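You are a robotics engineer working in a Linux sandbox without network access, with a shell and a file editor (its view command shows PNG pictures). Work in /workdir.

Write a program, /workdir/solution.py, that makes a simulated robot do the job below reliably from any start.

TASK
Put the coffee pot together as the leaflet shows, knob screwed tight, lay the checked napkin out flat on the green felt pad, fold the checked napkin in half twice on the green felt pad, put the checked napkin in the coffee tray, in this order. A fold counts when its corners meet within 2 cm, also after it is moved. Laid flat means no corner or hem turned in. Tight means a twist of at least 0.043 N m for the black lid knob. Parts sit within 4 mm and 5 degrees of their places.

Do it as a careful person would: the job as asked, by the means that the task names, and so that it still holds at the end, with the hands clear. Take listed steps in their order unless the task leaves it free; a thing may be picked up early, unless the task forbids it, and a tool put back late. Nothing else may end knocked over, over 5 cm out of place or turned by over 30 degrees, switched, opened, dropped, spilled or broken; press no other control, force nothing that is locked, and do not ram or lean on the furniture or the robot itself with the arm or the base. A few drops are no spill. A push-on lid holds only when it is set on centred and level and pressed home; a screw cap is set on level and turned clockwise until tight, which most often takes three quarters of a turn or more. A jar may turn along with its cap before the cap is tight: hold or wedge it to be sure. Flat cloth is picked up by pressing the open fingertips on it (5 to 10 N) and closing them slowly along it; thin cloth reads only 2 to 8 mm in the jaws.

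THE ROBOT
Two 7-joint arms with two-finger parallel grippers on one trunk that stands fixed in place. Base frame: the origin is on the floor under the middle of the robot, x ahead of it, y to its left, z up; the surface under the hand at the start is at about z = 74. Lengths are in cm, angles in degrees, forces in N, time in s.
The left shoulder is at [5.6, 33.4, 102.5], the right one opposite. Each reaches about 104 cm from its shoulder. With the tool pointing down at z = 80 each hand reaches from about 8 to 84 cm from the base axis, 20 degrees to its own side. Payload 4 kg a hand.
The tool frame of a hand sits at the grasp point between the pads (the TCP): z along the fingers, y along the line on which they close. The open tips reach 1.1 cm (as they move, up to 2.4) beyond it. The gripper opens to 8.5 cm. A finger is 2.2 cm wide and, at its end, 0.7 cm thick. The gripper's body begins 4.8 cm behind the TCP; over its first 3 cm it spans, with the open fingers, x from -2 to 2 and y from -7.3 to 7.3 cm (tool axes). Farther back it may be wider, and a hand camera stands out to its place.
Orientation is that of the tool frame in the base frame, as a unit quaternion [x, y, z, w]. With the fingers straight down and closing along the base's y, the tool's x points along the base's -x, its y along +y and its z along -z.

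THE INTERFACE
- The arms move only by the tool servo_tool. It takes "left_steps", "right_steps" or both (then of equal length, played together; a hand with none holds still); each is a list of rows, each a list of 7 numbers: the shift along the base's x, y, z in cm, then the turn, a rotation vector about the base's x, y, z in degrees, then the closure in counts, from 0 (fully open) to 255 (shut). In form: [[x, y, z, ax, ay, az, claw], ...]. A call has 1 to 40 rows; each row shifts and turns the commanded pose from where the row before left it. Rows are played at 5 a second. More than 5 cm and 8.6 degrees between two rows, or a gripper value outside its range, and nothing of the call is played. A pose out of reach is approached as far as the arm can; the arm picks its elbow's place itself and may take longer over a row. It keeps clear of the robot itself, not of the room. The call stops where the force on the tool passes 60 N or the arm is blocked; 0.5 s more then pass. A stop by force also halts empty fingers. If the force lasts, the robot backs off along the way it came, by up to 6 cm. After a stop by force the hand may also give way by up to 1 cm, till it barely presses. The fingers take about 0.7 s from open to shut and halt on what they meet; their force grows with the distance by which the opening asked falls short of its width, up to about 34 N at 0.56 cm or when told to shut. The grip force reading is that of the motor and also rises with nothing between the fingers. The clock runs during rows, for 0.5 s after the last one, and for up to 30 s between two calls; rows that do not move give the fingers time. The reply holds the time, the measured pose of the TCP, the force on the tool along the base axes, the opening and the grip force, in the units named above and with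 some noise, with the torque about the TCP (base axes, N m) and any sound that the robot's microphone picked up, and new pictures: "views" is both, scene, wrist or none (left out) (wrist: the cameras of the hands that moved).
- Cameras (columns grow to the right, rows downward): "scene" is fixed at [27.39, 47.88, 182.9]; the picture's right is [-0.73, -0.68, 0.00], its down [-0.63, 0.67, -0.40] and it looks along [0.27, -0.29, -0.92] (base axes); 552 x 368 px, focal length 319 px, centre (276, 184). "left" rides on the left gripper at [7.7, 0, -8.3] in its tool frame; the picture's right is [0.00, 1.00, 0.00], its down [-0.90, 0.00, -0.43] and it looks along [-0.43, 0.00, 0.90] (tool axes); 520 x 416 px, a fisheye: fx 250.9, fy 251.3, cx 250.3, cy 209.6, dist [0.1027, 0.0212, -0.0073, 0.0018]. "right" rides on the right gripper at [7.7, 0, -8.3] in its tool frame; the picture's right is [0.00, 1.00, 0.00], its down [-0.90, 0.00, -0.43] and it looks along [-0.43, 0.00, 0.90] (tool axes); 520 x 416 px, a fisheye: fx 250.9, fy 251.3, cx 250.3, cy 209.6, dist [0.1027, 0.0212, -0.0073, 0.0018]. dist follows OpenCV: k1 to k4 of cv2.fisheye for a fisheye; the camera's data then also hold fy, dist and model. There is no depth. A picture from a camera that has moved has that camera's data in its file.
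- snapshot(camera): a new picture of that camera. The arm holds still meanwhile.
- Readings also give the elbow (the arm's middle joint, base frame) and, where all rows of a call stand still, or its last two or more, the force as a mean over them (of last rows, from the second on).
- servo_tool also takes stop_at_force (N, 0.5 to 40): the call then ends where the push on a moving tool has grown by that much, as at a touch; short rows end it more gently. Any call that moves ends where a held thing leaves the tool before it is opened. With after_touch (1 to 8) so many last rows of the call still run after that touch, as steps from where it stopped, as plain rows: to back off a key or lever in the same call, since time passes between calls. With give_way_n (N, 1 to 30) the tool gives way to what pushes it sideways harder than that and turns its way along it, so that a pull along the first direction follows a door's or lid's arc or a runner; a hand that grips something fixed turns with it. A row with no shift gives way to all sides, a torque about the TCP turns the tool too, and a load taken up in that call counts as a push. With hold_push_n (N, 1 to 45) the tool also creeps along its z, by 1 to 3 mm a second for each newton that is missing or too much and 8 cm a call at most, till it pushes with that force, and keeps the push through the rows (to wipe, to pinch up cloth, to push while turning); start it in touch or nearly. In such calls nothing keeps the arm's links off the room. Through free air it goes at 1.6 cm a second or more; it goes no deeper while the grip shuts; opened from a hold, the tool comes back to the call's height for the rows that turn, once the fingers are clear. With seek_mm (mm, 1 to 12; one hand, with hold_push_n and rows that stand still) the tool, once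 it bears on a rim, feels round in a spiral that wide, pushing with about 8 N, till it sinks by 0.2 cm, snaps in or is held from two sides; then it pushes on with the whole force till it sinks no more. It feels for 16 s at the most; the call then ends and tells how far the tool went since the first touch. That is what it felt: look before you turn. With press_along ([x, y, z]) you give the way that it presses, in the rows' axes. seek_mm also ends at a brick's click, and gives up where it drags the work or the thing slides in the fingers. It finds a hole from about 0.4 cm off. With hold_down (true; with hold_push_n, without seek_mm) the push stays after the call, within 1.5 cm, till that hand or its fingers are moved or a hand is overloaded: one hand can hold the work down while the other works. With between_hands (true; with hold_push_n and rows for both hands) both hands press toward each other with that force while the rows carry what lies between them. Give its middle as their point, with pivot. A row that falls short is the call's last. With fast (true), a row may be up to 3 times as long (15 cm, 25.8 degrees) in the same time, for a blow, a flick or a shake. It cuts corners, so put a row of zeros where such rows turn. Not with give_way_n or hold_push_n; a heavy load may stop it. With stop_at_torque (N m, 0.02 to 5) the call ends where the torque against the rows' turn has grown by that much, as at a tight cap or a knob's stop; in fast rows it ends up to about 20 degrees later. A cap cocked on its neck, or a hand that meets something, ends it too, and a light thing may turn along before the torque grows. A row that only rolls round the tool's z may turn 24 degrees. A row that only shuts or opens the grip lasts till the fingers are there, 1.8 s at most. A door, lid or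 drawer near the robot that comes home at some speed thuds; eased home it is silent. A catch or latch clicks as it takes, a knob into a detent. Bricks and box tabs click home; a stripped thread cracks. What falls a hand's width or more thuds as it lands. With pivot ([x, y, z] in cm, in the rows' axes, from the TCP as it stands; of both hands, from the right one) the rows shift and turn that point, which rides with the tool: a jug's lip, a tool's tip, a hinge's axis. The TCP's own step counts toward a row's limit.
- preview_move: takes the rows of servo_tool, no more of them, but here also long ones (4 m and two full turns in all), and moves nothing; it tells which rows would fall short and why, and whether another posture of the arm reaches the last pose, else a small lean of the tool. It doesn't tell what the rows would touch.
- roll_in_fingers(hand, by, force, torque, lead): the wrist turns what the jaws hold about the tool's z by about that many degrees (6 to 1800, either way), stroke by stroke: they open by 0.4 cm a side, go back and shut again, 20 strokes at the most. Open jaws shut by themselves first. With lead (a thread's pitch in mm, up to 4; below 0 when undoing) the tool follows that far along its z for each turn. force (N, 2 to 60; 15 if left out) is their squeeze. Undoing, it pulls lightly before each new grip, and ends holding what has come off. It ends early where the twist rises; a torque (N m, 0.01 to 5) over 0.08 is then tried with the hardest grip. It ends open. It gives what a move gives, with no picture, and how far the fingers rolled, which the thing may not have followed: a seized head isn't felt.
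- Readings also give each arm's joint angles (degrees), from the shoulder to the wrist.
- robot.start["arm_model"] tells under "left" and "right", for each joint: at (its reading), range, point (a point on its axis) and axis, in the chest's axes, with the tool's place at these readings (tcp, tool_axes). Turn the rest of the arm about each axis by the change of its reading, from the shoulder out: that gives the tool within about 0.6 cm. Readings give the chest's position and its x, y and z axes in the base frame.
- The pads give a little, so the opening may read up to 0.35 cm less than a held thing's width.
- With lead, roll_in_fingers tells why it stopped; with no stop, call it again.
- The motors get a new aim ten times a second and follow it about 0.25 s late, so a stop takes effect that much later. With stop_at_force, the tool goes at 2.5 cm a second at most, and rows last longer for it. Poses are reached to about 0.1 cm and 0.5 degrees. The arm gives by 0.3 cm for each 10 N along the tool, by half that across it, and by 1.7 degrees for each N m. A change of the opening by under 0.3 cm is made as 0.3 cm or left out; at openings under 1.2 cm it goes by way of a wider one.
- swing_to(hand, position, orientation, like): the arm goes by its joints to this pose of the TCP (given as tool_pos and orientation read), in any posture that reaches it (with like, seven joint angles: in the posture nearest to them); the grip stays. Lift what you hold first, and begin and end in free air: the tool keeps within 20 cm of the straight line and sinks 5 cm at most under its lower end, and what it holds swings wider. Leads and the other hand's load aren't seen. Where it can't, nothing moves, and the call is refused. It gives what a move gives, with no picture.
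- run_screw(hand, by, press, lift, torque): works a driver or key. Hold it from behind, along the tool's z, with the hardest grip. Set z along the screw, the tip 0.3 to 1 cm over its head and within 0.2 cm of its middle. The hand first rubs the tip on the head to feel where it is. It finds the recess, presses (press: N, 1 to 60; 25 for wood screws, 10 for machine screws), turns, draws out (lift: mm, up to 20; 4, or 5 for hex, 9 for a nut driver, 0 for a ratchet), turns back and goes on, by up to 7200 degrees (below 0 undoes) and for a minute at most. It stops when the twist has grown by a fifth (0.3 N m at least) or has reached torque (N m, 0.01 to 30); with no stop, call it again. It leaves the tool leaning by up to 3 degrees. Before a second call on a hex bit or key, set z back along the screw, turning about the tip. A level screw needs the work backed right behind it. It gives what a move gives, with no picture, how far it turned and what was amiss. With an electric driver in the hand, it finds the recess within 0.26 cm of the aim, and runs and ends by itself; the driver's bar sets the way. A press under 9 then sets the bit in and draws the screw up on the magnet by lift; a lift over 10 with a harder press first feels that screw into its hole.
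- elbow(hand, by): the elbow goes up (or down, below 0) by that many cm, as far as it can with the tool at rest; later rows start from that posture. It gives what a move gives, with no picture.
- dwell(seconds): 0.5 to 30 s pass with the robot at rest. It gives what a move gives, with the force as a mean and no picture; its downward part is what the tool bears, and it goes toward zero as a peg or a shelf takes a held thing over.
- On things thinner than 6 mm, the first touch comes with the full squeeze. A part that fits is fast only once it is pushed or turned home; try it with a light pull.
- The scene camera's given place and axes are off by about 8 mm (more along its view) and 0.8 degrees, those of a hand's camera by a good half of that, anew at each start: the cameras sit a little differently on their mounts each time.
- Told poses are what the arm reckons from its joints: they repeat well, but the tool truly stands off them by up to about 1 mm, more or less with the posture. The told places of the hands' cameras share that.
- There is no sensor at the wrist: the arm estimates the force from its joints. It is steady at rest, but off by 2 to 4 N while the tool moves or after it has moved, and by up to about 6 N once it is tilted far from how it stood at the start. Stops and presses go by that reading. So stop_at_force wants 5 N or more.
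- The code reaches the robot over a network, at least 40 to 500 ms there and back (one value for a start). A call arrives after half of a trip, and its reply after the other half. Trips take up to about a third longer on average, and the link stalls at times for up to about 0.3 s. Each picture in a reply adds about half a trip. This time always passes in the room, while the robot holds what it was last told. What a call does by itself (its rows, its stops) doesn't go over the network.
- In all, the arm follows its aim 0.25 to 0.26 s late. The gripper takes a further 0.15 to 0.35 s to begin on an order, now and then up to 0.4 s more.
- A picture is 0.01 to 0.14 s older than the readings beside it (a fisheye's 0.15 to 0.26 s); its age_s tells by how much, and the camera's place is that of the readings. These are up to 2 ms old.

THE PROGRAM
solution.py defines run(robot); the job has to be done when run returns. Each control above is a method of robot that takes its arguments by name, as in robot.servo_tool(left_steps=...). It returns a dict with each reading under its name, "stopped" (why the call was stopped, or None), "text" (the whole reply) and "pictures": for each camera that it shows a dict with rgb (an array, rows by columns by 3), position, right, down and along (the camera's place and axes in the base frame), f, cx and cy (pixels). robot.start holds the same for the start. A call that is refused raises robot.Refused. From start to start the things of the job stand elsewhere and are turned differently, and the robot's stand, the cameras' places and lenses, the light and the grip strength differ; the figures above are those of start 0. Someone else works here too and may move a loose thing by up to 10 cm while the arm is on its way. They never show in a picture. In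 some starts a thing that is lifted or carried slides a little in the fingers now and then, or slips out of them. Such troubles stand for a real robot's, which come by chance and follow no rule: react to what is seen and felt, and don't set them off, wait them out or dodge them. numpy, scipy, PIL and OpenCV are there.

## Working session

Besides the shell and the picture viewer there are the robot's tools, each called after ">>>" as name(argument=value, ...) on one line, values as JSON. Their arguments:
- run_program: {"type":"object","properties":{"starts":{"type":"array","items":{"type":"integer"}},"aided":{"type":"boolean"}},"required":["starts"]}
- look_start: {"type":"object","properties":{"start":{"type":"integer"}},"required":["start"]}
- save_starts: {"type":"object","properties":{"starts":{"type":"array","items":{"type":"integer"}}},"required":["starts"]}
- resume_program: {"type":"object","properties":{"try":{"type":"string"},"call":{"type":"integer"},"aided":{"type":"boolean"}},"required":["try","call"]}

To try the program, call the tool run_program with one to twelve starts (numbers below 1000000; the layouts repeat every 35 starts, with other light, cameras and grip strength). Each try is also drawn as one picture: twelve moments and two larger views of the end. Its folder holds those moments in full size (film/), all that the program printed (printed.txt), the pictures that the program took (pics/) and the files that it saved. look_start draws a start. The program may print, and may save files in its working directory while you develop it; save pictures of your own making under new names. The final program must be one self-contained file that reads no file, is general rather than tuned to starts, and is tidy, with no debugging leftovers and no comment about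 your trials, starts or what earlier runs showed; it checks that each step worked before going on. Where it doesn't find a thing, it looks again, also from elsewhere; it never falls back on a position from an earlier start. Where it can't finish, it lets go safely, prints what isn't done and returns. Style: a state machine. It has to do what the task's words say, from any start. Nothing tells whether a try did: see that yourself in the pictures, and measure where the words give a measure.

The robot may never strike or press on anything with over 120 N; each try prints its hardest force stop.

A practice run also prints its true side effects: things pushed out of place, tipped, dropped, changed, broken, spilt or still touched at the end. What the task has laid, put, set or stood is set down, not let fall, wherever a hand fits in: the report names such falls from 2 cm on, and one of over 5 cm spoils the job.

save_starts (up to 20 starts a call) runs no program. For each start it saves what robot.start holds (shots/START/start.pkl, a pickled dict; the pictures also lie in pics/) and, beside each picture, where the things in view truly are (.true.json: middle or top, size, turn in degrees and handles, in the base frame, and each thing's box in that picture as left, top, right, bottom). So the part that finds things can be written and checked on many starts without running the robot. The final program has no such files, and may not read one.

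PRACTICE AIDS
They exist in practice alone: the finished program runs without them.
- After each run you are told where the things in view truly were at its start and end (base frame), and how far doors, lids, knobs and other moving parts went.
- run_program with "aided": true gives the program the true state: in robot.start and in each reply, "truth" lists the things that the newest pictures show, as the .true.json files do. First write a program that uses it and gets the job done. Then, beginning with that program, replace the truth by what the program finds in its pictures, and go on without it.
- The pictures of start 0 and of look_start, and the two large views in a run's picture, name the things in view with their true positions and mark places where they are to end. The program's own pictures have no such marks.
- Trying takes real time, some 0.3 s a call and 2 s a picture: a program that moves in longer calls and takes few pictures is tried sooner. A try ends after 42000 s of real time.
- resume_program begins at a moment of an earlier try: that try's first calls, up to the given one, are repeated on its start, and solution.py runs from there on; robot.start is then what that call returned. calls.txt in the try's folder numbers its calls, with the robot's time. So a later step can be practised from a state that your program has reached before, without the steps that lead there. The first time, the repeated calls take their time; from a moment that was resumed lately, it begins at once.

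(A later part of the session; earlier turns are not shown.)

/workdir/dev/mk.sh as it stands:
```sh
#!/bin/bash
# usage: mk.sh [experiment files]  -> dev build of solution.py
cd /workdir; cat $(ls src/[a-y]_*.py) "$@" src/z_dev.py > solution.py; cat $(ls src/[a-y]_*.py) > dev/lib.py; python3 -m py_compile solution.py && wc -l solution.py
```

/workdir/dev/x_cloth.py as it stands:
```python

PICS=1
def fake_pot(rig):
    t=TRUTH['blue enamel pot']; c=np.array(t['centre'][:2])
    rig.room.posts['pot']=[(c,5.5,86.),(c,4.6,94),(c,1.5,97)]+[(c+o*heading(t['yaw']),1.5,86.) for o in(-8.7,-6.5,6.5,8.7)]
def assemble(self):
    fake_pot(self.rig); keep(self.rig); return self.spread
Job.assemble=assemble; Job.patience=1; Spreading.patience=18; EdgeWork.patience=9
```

```bash
cd /workdir; cat src/o_fold.py src/y_run.py src/z_dev.py
```

```text
NEAR, FAR = [3, 0], [2, 1]  # the left and right corners of a Quadrangle's ends
JAWS_OUT = 1.2  # from the table's edge to the middle of the jaws
CREEP = ((0.1, 0.3), (0.7, 0.35))  # by which the upper layers of each fold go on, ahead and to the left, as they settle


def side_goal(arm, tips, lean, flip, gap=SHUT, toe=0.0):
    """The goal with the fingertips there, pointing inward from the arm's own side.

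    flip rolls the jaws away from the robot, and toe turns the fingers away from it.
    """
    axes = turn(UP * arm.side * toe) @ attitude(arm.side * flip, (0, -arm.side * lean))
    return Goal(tips - tip_length(gap) * axes[:, 2], axes, gap)


def carried(points, marks, moved):
    """Where two points go when the two marks that they belong to are moved."""
    return Rectangle(moved, bearing(moved[0] - moved[1]) - bearing(marks[0] - marks[1]), None).place(points - marks)


class EdgeWork(ClothWork):
    """Slides the napkin's near end just over the table's edge, where the jaws can take its corners by their faces.

    The napkin has been folded so many times. Its end overhangs by so much, and the fingertips reach in by bite.
    """

    patience = 16
    folds, bite = 0, 2.3

    def __init__(self, rig, leeway):
        super().__init__(rig)
        self.hands, self.leeway = rig.arms, leeway
        self.cloth = self.shape = self.ends = None
        self.turned = self.folds == 0

    @property
    def length(self):
        return SIDE / 2 if self.folds == 2 else SIDE

    @property
    def overhang(self):
        """More layers need more of it, and droop less. After a miss it is varied."""
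        return (1.1, 1.7, 2.2)[self.folds] + (0, 0.35, -0.35)[self.visits["recover"]]

    @property
    def piece(self):
        """The Rectangle that stands on the near corners."""
        left, right = self.ends
        yaw = float(wrap(bearing(left - right) - 90))
        return Rectangle((left + right + self.length * heading(yaw)) / 2, yaw, np.array([self.length, norm(left - right)]))

    def measure(self):
        self.cloth = self.look_at_cloth()
        self.shape = self.cloth.quadrangle()
        self.ends = self.shape.corners[NEAR]

    def check_size(self, folds, lengthwise):
        report("FOLD%d" % folds, self.shape)
        wanted = SIDE / np.array([(1, 1), (1, 2) if lengthwise else (2, 1), (2, 2)][folds])
        if np.abs(self.shape.hems - np.tile(wanted * 1.015, 2)).max() > 2 or self.shape.waviness > 2:
            raise Spoilt("the napkin does not lie as it should after %d folds" % folds)

    def follow(self, views, end, expected, reach):
        """Where the two corners of one end have got to since the piece was measured, by the pattern near them."""
        corners = self.shape.corners[end]
        marks = Rectangle(corners, self.shape.yaw, None).place(np.array([(8, 4), (-4, 4), (-4, -4), (8, -4)])[end])
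        moved = [find_again(self.cloth.view, view, at(mark, PAD_TOP + 0.12 * 2 ** self.folds), guess, reach)[0]
                 for view, mark, guess in zip(views, marks, carried(marks, corners, expected))]
        return carried(corners, marks, np.array(moved))

    def slide(self, *poses):
        """Moves the piece through the poses: folded by the spread fingers of one hand, whole by two hands at its leading end."""
        if self.folds:
            self.shove(poses, {self.rig.right: [0.5, 0]}, 8.4, -90 * (self.folds == 1))
        else:
            lead = 8 if poses[-1][0] > poses[0][0] + 1 else -8
            self.shove(poses, {arm: [lead, 10 * arm.side] for arm in self.rig.arms})
        self.room.napkin = np.array(poses[-1][:2])

    def at_edge(self, *stations):
        """Paths that take the lower fingertips through the stations.

        A station is: out from the table's edge, in from the cloth's side, height, gap and toe.
        """
        def goal(arm, side, out, inside, height, gap, toe):
            lower = side_goal(arm, at(self.pad.place([TABLE_EDGE - out, side - arm.side * inside]), TABLE + height), 55, 0, gap, toe)
            return lower._replace(pos=lower.pos + arm.side * gap / 2 * lower.axes[:, 1])

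        sides = dict(zip(self.rig.arms, (self.ends - self.pad.centre) @ self.pad.axes[1]))
        return {arm: [goal(arm, sides[arm], *station) for station in stations] for arm in self.hands}

    # The states.

    def begin(self):
        return self.assess

    def recover(self):
        following = super().recover()
        if self.visits["recover"] > 2:
            raise Spoilt("the napkin's end cannot be taken")
        return following

    def assess(self):
        self.measure()
        if self.turned and self.pad.beyond(self.ends).max() > 0:
            return self.draw_back
        self.check_size(self.folds, self.turned)
        return self.slide_to_edge if self.turned else self.quarter_turn

    def draw_back(self):
        self.slide(*([*self.shape.centre + ahead * self.pad.axes[0], self.shape.yaw] for ahead in (0, 7)))
        return self.assess

    def quarter_turn(self):
        """Turns the piece clockwise, which brings its loose corners to the near right."""
        middle = self.pad.place([-0.5, -0.5])
        self.slide([*self.shape.centre, self.shape.yaw + 90], [*middle, 80], [*middle, -2])
        self.turned = True
        return self.assess

    def slide_to_edge(self):
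        centre = self.pad.place([TABLE_EDGE - self.overhang + self.length / 2, (-2.6, -7, -5)[self.folds]])
        ready = Rectangle(centre, self.pad.yaw, self.piece.size)
        for _ in range(3):
            self.slide(*([*piece.centre, piece.yaw] for piece in (self.piece, ready)))
            views = [self.view_napkin()] * 2
            far = self.follow(views, FAR, ready.corners[FAR], 5)
            self.ends = self.follow(views, NEAR, carried(self.shape.corners[NEAR], self.shape.corners[FAR], far), 1.7)
            note("astray", self.ends - ready.corners[NEAR], self.ends, NAP())
            if (np.abs(self.ends - ready.corners[NEAR]) < [0.6 if self.folds else 0.3, 1.5]).all():
                return self.grip_end
        return self.assess

    def grip_end(self):
        """The lower fingers come up the table's face under the drooping corners, and stroke them outward."""
        rig, droop = self.rig, self.overhang + 0.5
        for arm, (goal,) in self.at_edge((-2, -8, 21, 7.5, 4)).items():
            rig.swing(arm, goal)
        rig.go(self.at_edge((0, -1.8, 3, 7.5, 4)))
        rig.go(self.at_edge((1.9, -1.8, 1, 7.5, 8), (1.7, -1.8, -droop, 7.5, 10), (JAWS_OUT, 3.6, -2.5 - droop, 7.5, 10)), step=1.2, rest=1)
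        both(rig, "in", self.hands)
        rig.go(self.at_edge((JAWS_OUT, self.bite + 0.4, -1.6, 6, 6), (JAWS_OUT, self.bite, 0, 2.2, 2)), step=0.3, rest=2)
        both(rig, "up", self.hands)
        for arm, path in reversed(self.at_edge((JAWS_OUT, self.bite, 0, SHUT, 2)).items()):
            rig.go({arm: path}, step=0.6, rest=4)
        both(rig, "shut", self.hands)
        self.check_hold(self.hands)
        return self.carry


class Folding(EdgeWork):
    """Halves the napkin by turning its near end over onto its far end."""

    def __init__(self, rig, leeway, folds):
        self.folds = folds
        super().__init__(rig, leeway)

    def over_piece(self, far, *stations, inside=EdgeWork.bite, gap=SHUT):
        """Paths that take the near corners through the stations (back from the far corners, height, flip, most lean).

        Where the two ends differ in width, the loose corners of a folded piece, on the right, are the ones to meet.
        """
        left, right = far
        half = self.piece.size[1] / 2
        end = Rectangle(right + half * unit(left - right) if self.folds else (left + right) / 2, bearing(left - right) - 90, None)
        spare = dict(zip(self.hands, TABLE_EDGE - JAWS_OUT - (self.ends - self.pad.centre) @ self.pad.axes[0]))

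        def goal(arm, back, height, flip, most):
            tips = at(end.place([-back - spare[arm], arm.side * (half - inside)]) - CREEP[self.folds], PAD_TOP + height)
            options = []
            for lean, short in sorted(itertools.product(range(most, -15, -5), range(0, 60, 10)), key=lambda way: way[1] - way[0]):
                wide = side_goal(arm, tips + [0, arm.side * (inside + 0.5), 0], lean, flip - short)
                options.append((min(self.ease(arm, wide), 90 - arm.posture(wide)[6]), lean, flip - short))
                if options[-1][0] > 0.2:
                    break
            return side_goal(arm, tips, *max(options)[1:], gap)

        return {arm: [goal(arm, *station) for station in stations] for arm in self.hands}

    # The states.

    def carry(self):
        """The jaws roll with the slope of the cloth, lest it pleat behind them.

        Lifting draws the far end nearer, so on the way down the cameras look where that has come to rest.
        """
        rig, trail = self.rig, (22.3, 20.9)[self.folds]
        far = self.ends + (self.overhang + trail - (2.8, 1)[self.folds]) * self.pad.axes[0]
        self.bear(self.over_piece(far, (trail + 0.5, 5, 20, 60), (trail, 17, 70, 75), (17, 15.2, 90, 75), (13, 13.8, 102, 75),
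                                  (9.5, 12.3, 114, 75), (8, 11.4, 140, 60)), step=1.5, rest=2)
        far = self.follow([rig.picture(arm) for arm in rig.arms], FAR, far, 1.9)
        note("TRIAL top", np.array(far), NAP())
        self.room.napkin = np.mean(far, 0) - SIDE / 4 * self.pad.axes[0]
        self.bear(self.over_piece(far, (6, 9.7, 127, 75), (3.3, 6.6, 140, 72), (1.6, 4.2, 152, 66), (0, 1.2, 172, 56)), step=1.0, rest=1)
        both(rig, "down", self.hands)
        self.release(self.hands)
        both(rig, "out", self.hands)
        rig.move(self.over_piece(far, (12, 22, 100, 45), inside=-4, gap=2.8))
        for arm in rig.arms:
            rig.swing(arm, self.rest_goal(arm))
        return self.check

    def check(self):
        """Layers that miss each other make the piece too long, or leave a step in its corner."""
        self.measure()
        self.check_size(self.folds + 1, False)
        excess = self.shape.hems[::2 - self.folds].max() - SIDE / 2 - (0.85, 1.25)[self.folds]
        step = self.shape.missing[FAR[self.folds:]].max() - (1.15, 0.57)[self.folds]
        if max(excess, step) > self.leeway:
            raise Spoilt("the corners of the fold do not meet")


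class Stowing(EdgeWork):
    """Holds the napkin's four corners together and tows it by them: over the table, over the rim and into the tray."""

    folds, bite = 2, 2.8

    def __init__(self, rig, leeway):
        super().__init__(rig, leeway)
        self.arm = rig.right
        self.hands = [self.arm]
        self.onward = None

    def towing_goal(self, tips, way, most):
        """The goal for towing that way. The jaws lean ahead as far as they can, lest the held corners hang back over the rest."""
        yaw = min(way + 140, bearing(self.arm.outward(tips)) + 160)
        options = []
        for ahead, aside in sorted(itertools.product(range(most, -30, -5), range(0, 45, 5)), key=lambda lean: abs(lean[1] - 20) / 4 - lean[0]):
            goal = fingertips_at(tips, attitude(yaw, ahead * heading(yaw + 90) - aside * heading(yaw)), SHUT)
            options.append((self.ease(self.arm, goal), goal))
            if options[-1][0] > 0.3:
                break
        return max(options, key=lambda option: option[0])[1]

    def tow_path(self):
        """Goals that swing the napkin round, draw it along a curve into the tray, and lower its corners there.

        The napkin cuts the bend, so the curve ends a little wide of the tray's middle.
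        """
        tray, start, onward = self.room.tray, self.piece.centre, self.onward
        end = tray.centre + np.interp(onward, [15, 60], [0.3, 2.0]) * heading(-45)
        controls = np.array([start, start + 10 * heading(-50), end - 22 * heading(onward), end])
        shares = np.linspace(0, 1, 200)[:, None]
        curve = np.array([1, 3, 3, 1]) * shares ** np.arange(4) * (1 - shares) ** np.arange(3, -1, -1) @ controls
        middles, ways = np.r_[[start] * 3, curve[19::15]], np.r_[-110, -85, -60, bearing(np.diff(curve, axis=0))[18::15]]
        path = []
        for count, (middle, way) in enumerate(zip(middles, ways)):
            tips = middle + np.interp(count, [10, 15], [9, 5.5]) * heading(way)
            height = np.interp(tray.beyond(tips), [4, 14], [np.interp(count, [12, 15], [8.5, 5.5]), 2.5])
            path.append(self.towing_goal(at(tips, TABLE + height), way, max(50 - 5 * count, 20)))
        return path + [self.towing_goal(at(tips + 1.5 * heading(onward), TRAY_FLOOR + 1), onward, 20)]

    # The states.

    def begin(self):
        return self.assess if self.sight_tray(self.room.tray.centre + self.search_shift("begin")) else self.begin

    def carry(self):
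        """Brings the left hand's camera to where it keeps the tray in sight."""
        self.rig.travel(self.rig.left, Goal(at(self.pad.place([-4, 12]), TABLE + 47), attitude(45, (25, -25)), OPEN))
        self.onward = wrap(self.room.tray.yaw, 90) + 40
        self.turned = False
        self.bear({self.arm: self.tow_path()[:9]}, step=1.5, rest=1)
        return self.tow

    def tow(self):
        """Goes on by a few stations toward where the tray is now; over the last few the arm hides it."""
        arm, before = self.arm, self.room.tray
        tray = find_tray(self.rig.picture(self.rig.left), before.centre, self.pad, 12, 0.55)
        if tray and norm(tray.centre - before.centre) > 1.5:
            self.room.tray = tray
            self.onward += wrap(tray.yaw - before.yaw, 90)
        *path, last, _ = self.tow_path()
        ahead = [goal for goal in path if norm(goal.pos - last.pos) < norm(arm.pos - last.pos) - 2] + [last]
        arriving = len(ahead) < 6
        self.bear({arm: [Goal(at(arm.pos, max(arm.pos[2], ahead[0].pos[2])))] + ahead[:5 if arriving else 3]}, step=1.5, rest=2)
        self.check_hold([arm])
        return self.lay_down if arriving else self.tow

    def lay_down(self):
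        arm, onward = self.arm, self.onward
        watch(self.rig, "towed")
        self.bear({arm: self.tow_path()[-1:]}, step=0.8)
        watch(self.rig, "low")
        outward = unit(heading(onward) + heading(yaw_and_lean(arm.axes)[0] - 90))
        sweep = [(0, 0.3)] * 4 + [(2.5, 0.3), (4, 3), (3, 9)]
        self.bear({arm: [arm.within_reach(Goal(arm.pos + at(ahead * outward, up), arm.axes, 2.0)) for ahead, up in sweep]}, step=0.8)
        return self.check

    def check(self):
        view = self.view_tray(self.room.tray.centre)
        self.room.tray = tray = find_tray(view, self.room.tray.centre, self.pad, 12, 0.55) or self.room.tray
        cloth = StowedCloth(view, tray.centre, self.room)
        shape = cloth.quadrangle()
        step = shape.missing[np.argmax(shape.corners @ heading(self.onward))]
        likeness = max(find_again(self.cloth.view, view, at(self.shape.centre, TRAY_FLOOR + 0.5), cloth.centre, 2.5, turned, 6)[1]
                       for turned in range(120, 240, 2))
        c = NAP(); note("TRAY", likeness, norm(c[:, None] - c).max(), c, cloth.area, step, (cloth.centre - tray.centre) @ tray.axes.T, Rectangle.around(cloth.outline))
        if not 0.86 < cloth.area / (SIDE / 2) ** 2 < 1.2 or likeness < 0.75 or step > 1.1 + self.leeway:
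            raise Spoilt("the napkin does not lie folded in the tray")


# ---------------------------------------------------------------- the job

class Job(Machine):
    """The steps of the task in their order, each done by a machine of its own."""

    patience = 5
    DUTIES = ("putting the coffee pot together", "laying the napkin out flat", "folding the napkin twice",
              "putting the napkin in the tray")

    def __init__(self, rig):
        super().__init__(rig)
        self.done = 0

    @property
    def leeway(self):
        """The folds are judged strictly at first, and a little less so with each new attempt."""
        return 0.1 * (self.visits["spread"] - 1)

    def step(self, machine, following, done):
        """Runs a step's machine. A napkin that has come into disorder is laid out anew."""
        try:
            if not machine.run():
                return self.withdraw
        except Spoilt as spoilt:
            print(spoilt)
            self.done = 1
            return self.spread
        self.done = done
        return following

    # The states.

    def begin(self):
        return self.step(Bearings(self.rig), self.assemble, 0)

    def assemble(self):
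        return self.step(Assembly(self.rig), self.spread, 1)

    def spread(self):
        return self.step(Spreading(self.rig), self.fold, 2)

    def fold(self):
        return self.step(Folding(self.rig, self.leeway, 0), self.fold_again, 2)

    def fold_again(self):
        return self.step(Folding(self.rig, self.leeway, 1), self.stow, 3)

    def stow(self):
        return self.step(Stowing(self.rig, self.leeway), self.withdraw, 4)

    def withdraw(self):
        for arm in self.rig.arms:
            self.park(arm)

    def recover(self):
        self.abandon()
        return self.withdraw


def run(robot):
    job = Job(Rig(robot))
    job.run()
    if job.done < len(job.DUTIES):
        print("Not done: %s." % "; ".join(job.DUTIES[job.done:]))


# ---- development only
import pickle as _pk, time as _tm, traceback as _tb
_LOG=[]; _F=open('log.txt','w'); _T0=_tm.time(); TRUTH={}; _CLK=[0]
def note(*a):
    s=' '.join(np.array2string(x,precision=2,suppress_small=True,max_line_width=300).replace('\n','') if isinstance(x,np.ndarray) else f'{x:.2f}' if isinstance(x,float) else str(x) for x in a)
    _F.write(f'[{_CLK[0]:.0f}|{_tm.time()-_T0:.0f}] '+s+'\n'); _F.flush()
class _Spy:
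    def __init__(s,r):
        s._r=r; s.Refused=r.Refused; s.start=dict(r.start); s.n=0
        if 'left_tool_pos' not in s.start: s.start.update(r.dwell(seconds=.5)); s.n=1
        if 'arm_model' not in s.start: s.start['arm_model']=_MODEL
        s._truth(s.start)
    def _truth(s,r):
        t=r.get('truth')
        if isinstance(t,dict): t=t.get('things')
        for a in t or []: TRUTH[a['name']]=a
    def __getattr__(s,k):
        f=getattr(s._r,k)
        def g(**kw):
            r=f(**kw); s.n+=1; s._truth(r)
            if k!='snapshot' and 'clock' in r:
                _CLK[0]=r['clock']
                hs=[h for h in('left','right') if h+'_steps' in kw or kw.get('hand')==h] or ['left','right']
                note(f'   #{s.n}',k,{a:b for a,b in kw.items() if 'steps' not in a and a not in('orientation','like','position','hand')} or '',*[f"|{h[0]} {r[h+'_tool_pos']} F{r[h+'_contact_force']} T{r[h+'_torque'][2]} g{r[h+'_finger_gap']} q{np.round(r[h+'_joint angles']).astype(int).tolist()} E{r[h+'_elbow'][1]:.0f}" for h in hs],('STOP '+r['stopped'][:90]) if r['stopped'] else '',
                  ' / '.join(l for l in r['text'].split('\n') if not l.startswith(('left','right','clock','chest','truth')))[:400])
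            return r
        return g
_pic=Rig.picture
def _picture(s,arm):
    v=_pic(s,arm); import sys
    f=sys._getframe(1); tag=[]
    while f and len(tag)<4: tag.append(f.f_code.co_name); f=f.f_back
    d=dict(v.__dict__); d['tool']=tuple(v.tool); d.pop('free'); d['rgb']=cv2.imencode('.png',v.rgb)[1]
    _LOG.append(dict(view=d,arm=arm.name,mount=arm.mount.copy(),tag=getattr(s,'tag',None) or '<'.join(tag),truth=dict(TRUTH),call=s.robot.n)); note(f'   #{s.robot.n} pic',len(_LOG)-1,arm.name,_LOG[-1]['tag'])
    return v
Rig.picture=_picture
_NAMES={'pot':'blue enamel pot','filter chamber':'filter chamber','tamper':'coffee tamper','water sieve':'water sieve','lid':'enamel lid','knob':'black lid knob'}
def err(part,centre,arm=None):
    t=TRUTH.get(_NAMES[part.name]); return None if t is None else np.r_[(centre-t['centre'])@(np.eye(3) if arm is None else arm.axes),t['tilt']]
def _wrap(cls):
    import functools
    r=cls.run
    class C(Counter):
        def __setitem__(s,k,v): note('STATE',k,v); Counter.__setitem__(s,k,v)
    def run(s): s.visits=C(); return r(s)
    cls.run=run
_wrap(Machine)
_print=print
def print(*a): note('PRINT',*a); _print(' '.join(map(str,a))[:110] if 'Error' not in str(a) else a[0])
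_run=run
def run(robot):
    try: _run(_Spy(robot))
    except Exception: note(_tb.format_exc()); print(_tb.format_exc()[-600:])
    finally: _pk.dump(_LOG,open('log.pkl','wb')); note('end'); _F.flush()
_MODEL={'left': {'point': [[6.0, 33.0, -12.84], [5.62, 33.38, 0.0], [13.08, 41.57, 17.9], [20.69, 48.84, 36.13], [36.96, 36.12, 33.21], [45.36, 29.88, 31.55], [45.38, 29.89, 14.81]], 'tcp': [45.4, 29.91, 0.6]}, 'right': {'point': [[6.0, -33.0, -12.84], [6.3, -33.45, 0.0], [11.54, -30.74, 20.2], [15.99, -27.03, 40.44], [29.9, -12.36, 35.34], [37.18, -5.12, 32.73], [37.25, -5.12, 15.98]], 'tcp': [37.31, -5.14, 1.78]}}
def keep(rig): note('KEEP',repr(dict(pad=[np.array(a).tolist() for a in rig.room.pad],tray=[np.array(a).tolist() for a in rig.room.tray],mounts=[a.mount.tolist() for a in rig.arms],posts={k:[(np.array(p[0]).tolist(),float(p[1]),float(p[2])) for p in v] for k,v in rig.room.posts.items()})))
def report(what,shape):
    c=np.array(TRUTH.get('checked napkin',{}).get('own_corners',np.zeros((4,3)))); d=np.sort(norm(c[:,None]-c)[np.triu_indices(4,1)])
    note(what,'gaps',d[:2] if what=='FOLD1' else d[-1],'hems',shape.hems,'miss',shape.missing,shape.waviness,c)
def NAP(): return np.array(TRUTH.get('checked napkin',{}).get('own_corners',np.zeros((4,3))))
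def shot(rig,arm,what):
    rig.tag='trial'; rig.picture(arm); rig.tag=None; c=NAP(); note('TRIAL',what,[a.gap for a in rig.arms],c)
def both(rig,what,arms):
    if PICS:
        rig.tag='trial'
        for a in arms: rig.picture(a)
    rig.tag=None; note('TRIAL',what,[a.gap for a in rig.arms],NAP())
def watch(rig,what):
    if PICS>1 and what=='turn': rig.travel(rig.left, viewpoint(at(rig.right.pos, TABLE), 45, -90, 50 * heading(-90)))
    if PICS>1 and what=='hang': rig.travel(rig.left, rig.left.within_reach(viewpoint(at(rig.room.tray.centre, TABLE+8), 48, -70, 60 * heading(-70))))
    both(rig,what,rig.arms if PICS>1 else [rig.right])
PICS=globals().get('PICS',1)
```

```bash
cd /workdir; cat src/c_arm.py src/f_cloth.py
```

```text
# ---------------------------------------------------------------- arms

WRIST_AND_CAMERA = np.concatenate([box_points((5.0, 10.3), (-2.5, 2.5), (-13.0, -7.0)),
                                   box_points((4.0, 8.0), (-4.5, 4.5), (-22.0, -15.0))]
                                  + [at(4.6 * heading(np.arange(0, 360, 45)), z) for z in range(-35, -10, 4)])


class Trouble(Exception):
    """A step did not go as planned."""


class Spoilt(Exception):
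    """The napkin is in disorder, and has to be laid out anew."""


def counts(gap):
    return float(np.clip(255 * (1 - gap / OPEN), 0, 255))


class Arm:
    """One arm's latest readings, and what it can reach."""

    def __init__(self, name, start):
        self.name = name
        self.side = 1 if name == "left" else -1
        model = start["arm_model"][name]
        joints = np.array(model["point"], float)
        self.shoulder = np.array(start["chest position"]) + at(joints[0], joints[1][2])
        self.upper, self.fore = norm(joints[3] - joints[1]), norm(joints[5] - joints[3])
        self.hand = norm(np.array(model["tcp"]) - joints[5])
        self.mount = np.zeros(6)
        self.read(start)
        self.asked_gap = self.gap if start[name + "_grip_force"] < 5 else SHUT

    def read(self, reply):
        self.pos = np.array(reply[self.name + "_tool_pos"], float)
        self.axes = Rotation.from_quat(reply[self.name + "_orientation"]).as_matrix()
        self.force = np.array(reply[self.name + "_contact_force"], float)
        self.torque = np.array(reply[self.name + "_torque"], float)
        self.gap = reply[self.name + "_finger_gap"]
        self.joints = np.array(reply[self.name + "_joint angles"], float)

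    @property
    def goal(self):
        return Goal(self.pos, self.axes, self.asked_gap)

    @property
    def fingertips(self):
        return self.pos + tip_length(self.gap) * self.axes[:, 2]

    def outward(self, point):
        return unit(np.asarray(point)[:2] - self.shoulder[:2])

    def unwound(self, yaw, pos, lean=(0.0, 0.0)):
        """The same yaw, within the half turn that the wrist has on either side."""
        axes = attitude(0.0, lean)
        elbow, wrist = self.forearm(Goal(at(pos, pos[2] if len(pos) > 2 else TABLE), axes))
        middle = -bearing((wrist - elbow) @ axes)
        return middle + wrap(yaw - middle)

    def forearm(self, goal):
        """Where elbow and wrist are at the goal, with the elbow up."""
        wrist = goal.pos - self.hand * goal.axes[:, 2]
        span = wrist - self.shoulder
        along = (norm(span) ** 2 + self.upper ** 2 - self.fore ** 2) / (2 * norm(span))
        lift = np.cross(unit(span), unit(np.cross(UP, span)))
        return self.shoulder + along * unit(span) + np.sqrt(max(self.upper ** 2 - along ** 2, 0)) * lift, wrist

    def posture(self, goal):
        """The joint angles at the goal, with the elbow up."""
        elbow, wrist = self.forearm(goal)
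        upper, fore, tool = unit(elbow - self.shoulder), unit(wrist - elbow), goal.axes[:, 2]
        out = at(self.outward(wrist), 0)
        left = np.cross(UP, out)
        pitches = [bearing([link[2], link @ out]) % 360 for link in (upper, fore)]
        twists = -self.side * np.array([bearing(out), -bearing([tool @ np.cross(left, fore), tool @ left]), bearing(fore @ goal.axes)])
        return [twists[0], wrap(pitches[0]), 0, wrap(pitches[1] - pitches[0]), twists[1], np.degrees(np.arccos(tool @ fore)), twists[2]]

    def slack(self, goal):
        """Margin to the arm's nearest limit; 3 degrees count as 1 cm."""
        elbow, wrist = self.forearm(goal)
        span = wrist - self.shoulder
        forearm = unit(wrist - elbow) @ goal.axes
        bend, roll = np.degrees(np.arccos(np.clip(forearm[2], -1, 1))), abs(bearing(forearm))
        return min(self.upper + self.fore - 0.5 - norm(span), norm(span) - 25, norm(span[:2]) - 18,
                   (113 - bend) / 3, (bend - 12) / 3, (165 - roll) / 3)

    def outline(self, goal, load=None):
        """Points on forearm and hand at the goal, and on the load, which is given in the tool frame."""
        local = np.concatenate(gripper_solids(goal.gap) + [WRIST_AND_CAMERA] + ([] if load is None else [load]))
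        forearm = np.linspace(*self.forearm(goal), 7)[:, None] + 4.5 * np.r_[np.eye(3), -np.eye(3)]
        return np.r_[goal.pos + local @ goal.axes.T, forearm.reshape(-1, 3)]

    def within_reach(self, goal):
        """The goal, drawn in toward the shoulder if the arm is too short for it."""
        span = goal.pos - self.hand * goal.axes[:, 2] - self.shoulder
        level = np.sqrt(max((self.upper + self.fore - 1.0) ** 2 - span[2] ** 2, 0))
        return goal._replace(pos=goal.pos - at(unit(span[:2]), 0) * max(norm(span[:2]) - level, 0))


def goals_between(arm, start, goal, count):
    """Even steps from one full goal to another, turning the way that the wrist allows."""
    ends = []
    for end in (start, goal):
        yaw, lean = yaw_and_lean(end.axes)
        ends.append(np.r_[end.pos, arm.unwound(yaw, end.pos, lean), lean, end.gap])
    return [Goal(step[:3], attitude(step[3], step[4:6]), step[6]) for step in np.linspace(*ends, count + 1)]


def rows_between(arm, start, goal, count):
    return [[*map(float, then.pos - now.pos), *map(float, rotvec_of(then.axes @ now.axes.T)), counts(then.gap)]
            for now, then in itertools.pairwise(goals_between(arm, start, goal, count))]


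def room_between(goals):
    """The room between the two arms at {arm: goal}, beyond what the robot keeps between its links."""
    if len(goals) < 2:
        return np.inf
    hands = [arm.outline(goal)[::2] for arm, goal in goals.items()]
    links = [np.concatenate([np.linspace(*ends, 12) for ends in itertools.pairwise(
        [arm.shoulder, *arm.forearm(goal), goal.pos - 14 * goal.axes[:, 2]])]) for arm, goal in goals.items()]
    return min(norm(hands[0][:, None] - hands[1]).min() - 2.3, norm(links[0][:, None] - links[1]).min() - 15)


class Room:
    """Where things were last seen. The hands must keep clear of posts (upright cylinders), the leaflet and the tray's walls."""

    def __init__(self):
        self.pad = self.tray = self.napkin = None
        self.posts = {}

    def ground(self, xy):
        return PAD_TOP if self.pad.beyond(xy) < 0 else TRAY_FLOOR if self.tray.beyond(xy) < 0 else TABLE

    def clearance(self, points, ignore=()):
        least = 10.0
        for name, posts in self.posts.items():
            for xy, radius, top in () if name in ignore else posts:
                aside, above = norm(points[:, :2] - xy[:2]) - radius, points[:, 2] - top
                least = min(least, np.maximum(aside, above).min())
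        if self.pad is not None:
            x, y, z = (points - at(self.pad.centre, TABLE)).T
            least = min(least, np.max([25 + 0.35 * z - x, np.abs(y - 18) - 30, z - 27], 0).min())
        if self.tray is not None and "tray" not in ignore:
            least = min(least, np.maximum(np.abs(self.tray.beyond(points) + 0.3) - 0.3, points[:, 2] - TRAY_RIM).min())
        return least


class Rig:
    """The robot's controls, in terms of goals in the base frame."""

    def __init__(self, robot):
        self.robot = robot
        self.room = Room()
        self.left, self.right = self.arms = Arm("left", robot.start), Arm("right", robot.start)

    def other(self, arm):
        return self.right if arm is self.left else self.left

    def call(self, control, **arguments):
        reply = getattr(self.robot, control)(**arguments)
        for arm in self.arms:
            arm.read(reply)
        return reply

    def play(self, rows, **options):
        """Plays {arm: rows}; returns why the robot stopped early, or None."""
        for first in range(0, len(next(iter(rows.values()))), 40):
            batch = {arm: own[first:first + 40] for arm, own in rows.items()}
            reply = self.call("servo_tool", **{arm.name + "_steps": own for arm, own in batch.items()}, **options)
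            for arm, own in batch.items():
                arm.asked_gap = OPEN * (1 - own[-1][6] / 255)
            if reply["stopped"]:
                return reply["stopped"]
        return None

    def move(self, paths, step=4.5, rest=0, **options):
        """Leads each arm of {arm: goals} through its goals, in step; what a goal leaves out stays."""
        now = {arm: arm.goal for arm in paths}
        rows = {arm: [] for arm in paths}
        for goals in zip(*paths.values()):
            then = {arm: Goal(*(old if new is None else new for old, new in zip(now[arm], goal)))
                    for arm, goal in zip(paths, goals)}
            trial = np.concatenate([rows_between(arm, now[arm], then[arm], 4) for arm in paths])
            count = int(4 * max(norm(trial[:, :3]).max() / step, norm(trial[:, 3:6]).max() / min(3 * step, 8))) + 1
            for arm in paths:
                rows[arm] += rows_between(arm, now[arm], then[arm], count)
            now = then
        for arm in paths:
            rows[arm] += [[0.0] * 6 + [counts(now[arm].gap)]] * rest
        stopped = self.play(rows, **options)
        if not stopped and any(norm(arm.pos - now[arm].pos) > 1.0 for arm in paths):
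            return "the move fell short"
        return stopped

    def go(self, paths, **options):
        """A move that has to arrive."""
        stopped = self.move(paths, **options)
        if stopped:
            raise Trouble(stopped)

    def settle(self, arm, goal, step=1.0):
        """Ends exactly at the goal: after a push, the first move is off by what the arm gave."""
        for _ in range(3):
            self.move({arm: [goal]}, step=step, rest=1)
            if norm(arm.pos - goal.pos) < 0.12:
                break

    def route(self, arm, goal, load=None, ignore=()):
        """Goals that lead up, across and down to the goal, as low as what stands between allows."""
        def margin(here):
            return min(self.room.clearance(arm.outline(here, load), ignore), arm.slack(here) + 2, 2.0)

        def worst(start, end):
            return min(map(margin, goals_between(arm, start, end, 5 + int(norm(end.pos - start.pos) / 3))))

        start = arm.goal
        if margin(goal) > 0.3 and arm.slack(goal) > -0.6:
            for height in min(start.pos[2], goal.pos[2]) + np.arange(0, 40, 3.0):
                first, second = (arm.within_reach(end._replace(pos=at(end.pos, max(end.pos[2], height))))
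                                 for end in (start, goal))
                if (worst(first, second) > max(min(margin(start), margin(goal)) - 0.3, 0.3)
                        and worst(start, first) > min(margin(start) - 0.3, 0.5) and worst(second, goal) > 0.3):
                    return [first, second, goal]
        raise Trouble("no clear way for the %s hand" % arm.name)

    def travel(self, arm, goal, load=None, ignore=(), step=4.5):
        self.go({arm: self.route(arm, goal, load, ignore)}, step=step, rest=2)

    def look(self, arm, goal):
        self.travel(arm, arm.within_reach(goal))
        return self.picture(arm)

    def grip(self, arm, gap):
        return self.play({arm: [[0.0] * 6 + [counts(gap)]]})

    def swing(self, arm, goal):
        """Goes by the joints to the goal, with the elbow up."""
        self.call("swing_to", hand=arm.name, position=[float(c) for c in goal.pos],
                  orientation=[float(c) for c in Rotation.from_matrix(goal.axes).as_quat()],
                  like=[float(angle) for angle in arm.posture(goal)])

    def picture(self, arm):
        return View(self.robot.snapshot(camera=arm.name)["pictures"][arm.name], arm)


def viewpoint(target, distance, yaw=0.0, lean=None):
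    """A goal that shows the target in the middle of the part of the picture that the fingers leave free."""
    axes = attitude(yaw, 14 * heading(yaw) if lean is None else lean)
    sight = np.array([-np.sin(np.radians(14)), 0.0, np.cos(np.radians(14))])
    return Goal(target - axes @ (CAMERA_AT + distance * sight), axes, OPEN)


# ---------------------------------------------------------------- seeing the napkin

SIDE, CHECK, STRIPE = 31.2, 3.9, 1.1
CURLED = 0.6  # so much of a corner's tip is missing from the outline where it does not lie flat
HALO = 0.25  # by which the light cloth outshines the dark felt around it

# A point of the outline: the bearing from it into the cloth, how much it looks like a corner of the napkin
# (0 to 1), and how many of that corner's two hems are striped.
Tip = namedtuple("Tip", "place inward likeness stripes")


class Quadrangle(namedtuple("Quadrangle", "corners hems missing waviness")):
    """Corners, anticlockwise from the near right one; side lengths; how much of each corner's tip is not
    seen; and how far the outline strays from the sides."""

    @property
    def centre(self):
        return self.corners.mean(0)

    @property
    def middles(self):
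        return (self.corners + np.roll(self.corners, -1, 0)) / 2

    @property
    def yaw(self):
        return float(wrap(bearing(np.roll(self.corners, -1, 0) - self.corners), 90).mean())


def cloth_mask(chart, rgb, seen, on_pad):
    """The cells that hang together with the napkin's red stripes and are neither felt nor wood."""
    rgb = chart.blur(rgb, 0.12)
    red, light = redness(rgb), lightness(rgb)
    stripes = seen & (red - chart.blur(red, 0.9) > 0.012) & (red > np.median(red[seen & ~on_pad]) + 0.03)
    stripes &= largest(chart.depth(~stripes) < 1.7)
    if stripes.sum() * chart.cell ** 2 < 12:
        return np.zeros_like(seen)
    away = chart.depth(~stripes)
    felt = on_pad & (greenness(rgb) > 0.5 * np.percentile(np.r_[greenness(rgb)[on_pad & seen], 0.2], 90))
    labels = np.full(seen.shape, cv2.GC_PR_BGD, np.uint8)
    labels[chart.depth(away < 2.2) > 1.9] = cv2.GC_PR_FGD
    labels[chart.depth(away < 2.0) > 2.6] = cv2.GC_FGD
    labels[(away > 5.5) | felt | ~seen] = cv2.GC_BGD
    features = np.clip(np.stack([60 * light - 150, 110 + 600 * yellowness(rgb), 110 + 400 * red], -1), 0, 255)
    cv2.grabCut(features.astype(np.uint8), labels, None, None, None, 3, cv2.GC_INIT_WITH_MASK)
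    on_wood = (labels % 2 == 1) & ((away < 1) | (light > np.percentile(light[stripes], 20) - 0.2))
    mask = chart.blur(np.where(on_pad, seen & ~felt & (away < 5.5), on_wood), 0.22) > 0.5
    no_sliver = chart.depth(chart.depth(mask) < 0.5) < 1.0
    return ndimage.binary_fill_holes(largest(mask & no_sliver))


class Cloth:
    """The napkin as one picture shows it from above."""

    def __init__(self, view, centre, room):
        self.view = view
        self.chart = chart = Chart(centre, 34, 0.15)
        rgb, seen = view.colours(at(chart.xy, PAD_TOP + 0.1))
        self.mask = self.pick_out(rgb, seen, room)
        if not self.mask.any():
            raise Trouble("the napkin is not in sight")
        self.red = redness(rgb)
        self.cells = chart.xy[self.mask]
        self.area, self.centre = len(self.cells) * chart.cell ** 2, self.cells.mean(0)
        self.outline = chart.xy[self.mask & (chart.depth(self.mask) < 1.2 * chart.cell)]
        self.whole = chart.read(chart.depth(seen), self.outline).min() > 0.5

    def pick_out(self, rgb, seen, room):
        chart, pad = self.chart, room.pad
        x, y = np.moveaxis(chart.xy - pad.centre, -1, 0)
        table = (x > -pad.size[0] / 2 - 2) & ((x < 24) | (y < -14))
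        clear = (np.abs(room.tray.beyond(chart.xy)) > 1.2) & (chart.depth(chart.blur(blueness(rgb), 0.4) < 0.2) > 1.0)
        return cloth_mask(chart, rgb, seen & table & clear, pad.beyond(chart.xy) < -0.6)

    def tips(self):
        """The points of the outline, sharpest first."""
        reach = 3.0
        disc = norm(Chart((0, 0), reach, self.chart.cell).xy) < reach
        angles = 360 * self.chart.read(cv2.filter2D(self.mask.astype(np.float32), -1, disc / disc.sum()), self.outline)
        tips = []
        while angles.min() < 155:
            place = self.outline[np.argmin(angles)]
            tips.append(self.match_corner(place, bearing(self.cells[norm(self.cells - place) < 5.5].mean(0) - place)))
            angles[norm(self.outline - place) < 3.5] = 360
        return tips

    def match_corner(self, place, inward):
        """Lays the pattern of each of the napkin's corners, with its two hems, over this point of the outline."""
        cell, before, size, play = 0.25, 4, 42, 12
        along = (np.arange(size) - before + 0.5) * cell
        u, v = np.meshgrid(along, along, indexing="ij")
        body = (np.minimum(u, v) > 0.2) & (u + v > 3)
        hems = np.sign(np.minimum(u, v)) * (np.abs(np.abs(np.minimum(u, v)) - 0.65) < 0.35) * (u + v > 3)
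        lines = [(along % CHECK < STRIPE) if striped else (along % CHECK > CHECK - STRIPE) for striped in (0, 1)]
        wide = (np.moveaxis(np.indices((size + play + 6,) * 2), 0, -1) - before - play + 0.5) * cell
        red = np.where(self.mask, np.clip(self.red, *np.percentile(self.red[self.mask], [20, 95])),
                       np.median(self.red[self.mask]))
        best = Tip(place, float(inward), 0.0, 0)
        for angle in inward + np.arange(-24, 25, 3):
            points = place + wide @ heading(np.array([angle - 45, angle + 45]))
            edges = cv2.matchTemplate(self.chart.read(self.mask, points), np.float32(hems / (hems > 0).sum()), cv2.TM_CCORR)
            patch = self.chart.read(red, points)
            for first, second in itertools.product((0, 1), (0, 1)):
                pattern = np.float32(lines[first][:, None] + 1.0) * np.float32(lines[second] + 1.0)
                match = cv2.matchTemplate(patch, pattern, cv2.TM_CCOEFF_NORMED, mask=body.astype(np.uint8))
                likeness = float((np.nan_to_num(match, posinf=0) * np.maximum(edges, 0)).max())
                if likeness > best.likeness:
                    best = best._replace(likeness=likeness, stripes=first + second)
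        return best

    def quadrangle(self):
        """Where the outline's four sides meet if they are drawn on straight, and how the outline departs from them."""
        corners = Rectangle.around(self.outline).corners
        for band in (3.5, 1.5, 0.8):
            corners = np.array([self.meeting_point(corners[k], corners[[k - 1, (k + 1) % 4]], band) for k in range(4)])
        hems = np.roll(corners, -1, 0) - corners
        offsets = self.outline[:, None] - corners
        off_hem = np.abs(np.einsum("nkd,kd->nk", offsets, heading(bearing(hems) + 90))).min(1)
        between = norm(offsets).min(1) > 4.5
        corners += np.sqrt(2) * HALO * unit(corners.mean(0) - corners)
        return Quadrangle(corners, norm(hems) - 2 * HALO, norm(offsets).min(0), off_hem[between].max(initial=0))

    def meeting_point(self, corner, neighbours, band):
        normals, levels = [], []
        for span in neighbours - corner:
            axes = heading(bearing(span) + np.array([0, 90]))
            along, aside = ((self.outline - corner) @ axes.T).T
            near = (along > 0.11 * norm(span)) & (along < 5 + 0.3 * norm(span)) & (np.abs(aside) < band)
            if near.sum() < 12:
                return corner
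            slope, offset = np.linalg.lstsq(np.vander(along[near], 2), aside[near])[0]
            normals.append(axes[1] - slope * axes[0])
            levels.append(normals[-1] @ corner + offset)
        return np.linalg.lstsq(normals, levels)[0]


class StowedCloth(Cloth):
    """So much of the napkin as lies within the tray, where all else is yellow wood."""

    def pick_out(self, rgb, seen, room):
        through_rim = self.view.on_plane(self.view.project(at(self.chart.xy, TRAY_FLOOR)), TRAY_RIM)
        inside = room.tray.beyond(through_rim) < -0.1
        yellow = self.chart.blur(yellowness(rgb), 0.12)
        pale = seen & inside & (yellow < np.percentile(yellow[inside], [25, 75]).mean())
        return ndimage.binary_fill_holes(largest(self.chart.blur(pale, 0.15) > 0.5))


def find_again(before, after, place, expected, reach, turned=0.0, half=5.0):
    """Where the cloth around a place has got to in a later view, by its pattern and its hems, and how alike it looks."""
    def pattern(view, frame, size):
        local = Chart((0, 0), size, cell).xy
        red = redness(view.colours(at(frame.place(local), place[2]))[0])
        check = red[np.abs(local).max(-1) < CHECK / 2]
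        return np.float32(np.clip((red - check.mean()) / (check.std() + 1e-4), -1.6, 1.6))

    cell, there = 0.1, Rectangle(expected, turned, None)
    match = cv2.matchTemplate(pattern(after, there, half + reach), pattern(before, Rectangle(place[:2], 0, None), half), cv2.TM_CCOEFF_NORMED)
    shift, likeness = Chart((0, 0), reach, cell).peak(match)
    if not turned: note("drift", shift, likeness)
    return there.place(shift * (likeness > 0.4)), likeness
```

```bash
cd /workdir; sed -i 's/Job.patience=1; Spreading.patience=18; EdgeWork.patience=9/Job.patience=2; Spreading.patience=24/' dev/x_cloth.py; sed -i 's/^PICS=1/PICS=0/' dev/x_cloth.py; dev/mk.sh dev/x_cloth.py; cat src/m_job.py | sed -n 1,140p
```

```text
2214 solution.py


# ---------------------------------------------------------------- the state machine

class Machine:
    """Each state is a method that does one step, checks it and returns the next state."""

    patience = 8

    def __init__(self, rig):
        self.rig, self.room = rig, rig.room
        self.visits = Counter()

    def run(self):
        """Runs from the state begin to the end; False where a state has been tried too often."""
        state = self.begin
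        while state is not None:
            self.visits[state.__name__] += 1
            if self.visits[state.__name__] > self.patience:
                with contextlib.suppress(Trouble, self.rig.robot.Refused):
                    self.abandon()
                return False
            try:
                state = state()
            except (Trouble, self.rig.robot.Refused) as trouble:
                print("%s: %s" % (state.__name__, trouble))
                state = self.recover
        return True

    def abandon(self):
        for arm in self.rig.arms:
            self.free_hand(arm)

    def raise_hand(self, arm, by):
        self.rig.move({arm: [arm.within_reach(arm.goal._replace(pos=arm.pos + by * UP))]}, step=1.5)

    def free_hand(self, arm):
        """Opens the fingers a little and draws them back and up."""
        self.rig.grip(arm, min(arm.gap + 1.5, OPEN))
        self.rig.move({arm: [arm.within_reach(arm.goal._replace(pos=arm.pos - 4 * arm.axes[:, 2]))]}, step=1.5)
        self.raise_hand(arm, 5)

    def search_shift(self, state):
        """Nothing at first; then ever other and wider steps aside, for a state that looks for something."""
        return 4 * min(self.visits[state] - 1, 3) * heading(130 * self.visits[state])

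    def view_tray(self, near):
        return self.rig.look(self.rig.right, viewpoint(at(near, TABLE), 40, 0, (30, 0)))

    def sight_tray(self, near):
        tray = find_tray(self.view_tray(near), near, self.room.pad)
        self.room.tray = tray or self.room.tray
        return tray

    def rest_goal(self, arm):
        beside = 0.0 if self.room.pad is None else self.room.pad.centre[1]
        return Goal(np.array([48.0, beside + 36 * arm.side, TABLE + 34]), attitude(0, (14, 0)), OPEN)

    def park(self, arm):
        if abs(arm.axes[1, 2]) > 0.5:
            self.raise_hand(arm, max(TABLE + 26 - arm.pos[2], 0))
            self.rig.swing(arm, self.rest_goal(arm))
        if norm(arm.pos - self.rest_goal(arm).pos) > 2:
            self.rig.travel(arm, self.rest_goal(arm))
        if abs(arm.joints[2]) > 25:
            self.rig.swing(arm, self.rest_goal(arm))


class Bearings(Machine):
    """Finds the pad and calibrates both hand cameras on it."""

    def begin(self):
        for arm in self.rig.arms:
            self.rig.swing(arm, self.rest_goal(arm))
        return self.seek_pad

    def recover(self):
        return self.begin

    def seek_pad(self):
        ahead = np.array([58.0, (0, 15, -15)[(self.visits["seek_pad"] - 1) % 3], TABLE])
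        self.room.pad = find_pad(self.rig.look(self.rig.right, viewpoint(ahead, 44)))
        return self.seek_pad if self.room.pad is None else self.calibrate_camera

    def calibrate_camera(self):
        """Looks from far and from near, which tells a shift of the camera from a tilt."""
        arm = self.rig.left if self.rig.right.mount.any() else self.rig.right
        middle = at(self.room.pad.centre, PAD_TOP)
        looks = (0, 10, 36, 80, 8), (-16, 0, 17, 80, 0), (-16, 0, 17, -90, 0), (0, -10, 36, -70, 8), (0, 0, 42, 0, 14)
        views = [self.rig.look(arm, viewpoint(middle + [ahead, aside * arm.side, 0], distance, yaw * arm.side, (lean, 0)))
                 for ahead, aside, distance, yaw, lean in looks]
        mount, pad, misfit = calibrate(views, find_pad(views[-1]) or self.room.pad)
        if misfit > 0.1 or np.abs(mount).max() > 3:
            raise Trouble("the pad's edges do not fit")
        arm.mount, self.room.pad, self.room.napkin = mount, pad, pad.place([-5, -28])
        return self.seek_tray if arm is self.rig.right else None

    def seek_tray(self):
        if not self.sight_tray(self.room.pad.centre + [22, -32] + self.search_shift("seek_tray")):
            return self.seek_tray
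        self.park(self.rig.right)
        return self.calibrate_camera


class Assembly(Machine):
    """Stacks the parts on the pot in the leaflet's order with the left hand, and screws the knob tight."""

    def __init__(self, rig):
        super().__init__(rig)
        self.arm = rig.left
        self.stack = [POT]
        self.feet = {}
        self.spout = heading(0)
        self.held = self.stance = None
        self.sag = 0.0
        self.set_in = self.threaded = False

    @property
    def part(self):
        return LEAFLET[len(self.stack) - 1]

    @property
    def stack_top(self):
        return TABLE + max(part.seat + part.height for part in self.stack)

    def record(self, part, foot):
        self.feet[part] = foot
        self.room.posts[part.name] = [(foot, part.radius, foot[2] + part.height)]
        if part is POT:
            self.room.posts[part.name] += [(foot[:2] + out * self.spout, 1.5, foot[2] + part.height)
                                           for out in (-8.7, -6.5, 6.5, 8.7)]

    def holding(self, part):
        return self.arm.asked_gap == SHUT and -0.3 < self.arm.gap - part.grasp.width < 0.5

    def held_pose(self):
        """The held part's foot and axis in the base frame."""
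        foot, axis = self.held
        return self.arm.pos + self.arm.axes @ foot, self.arm.axes @ axis
```

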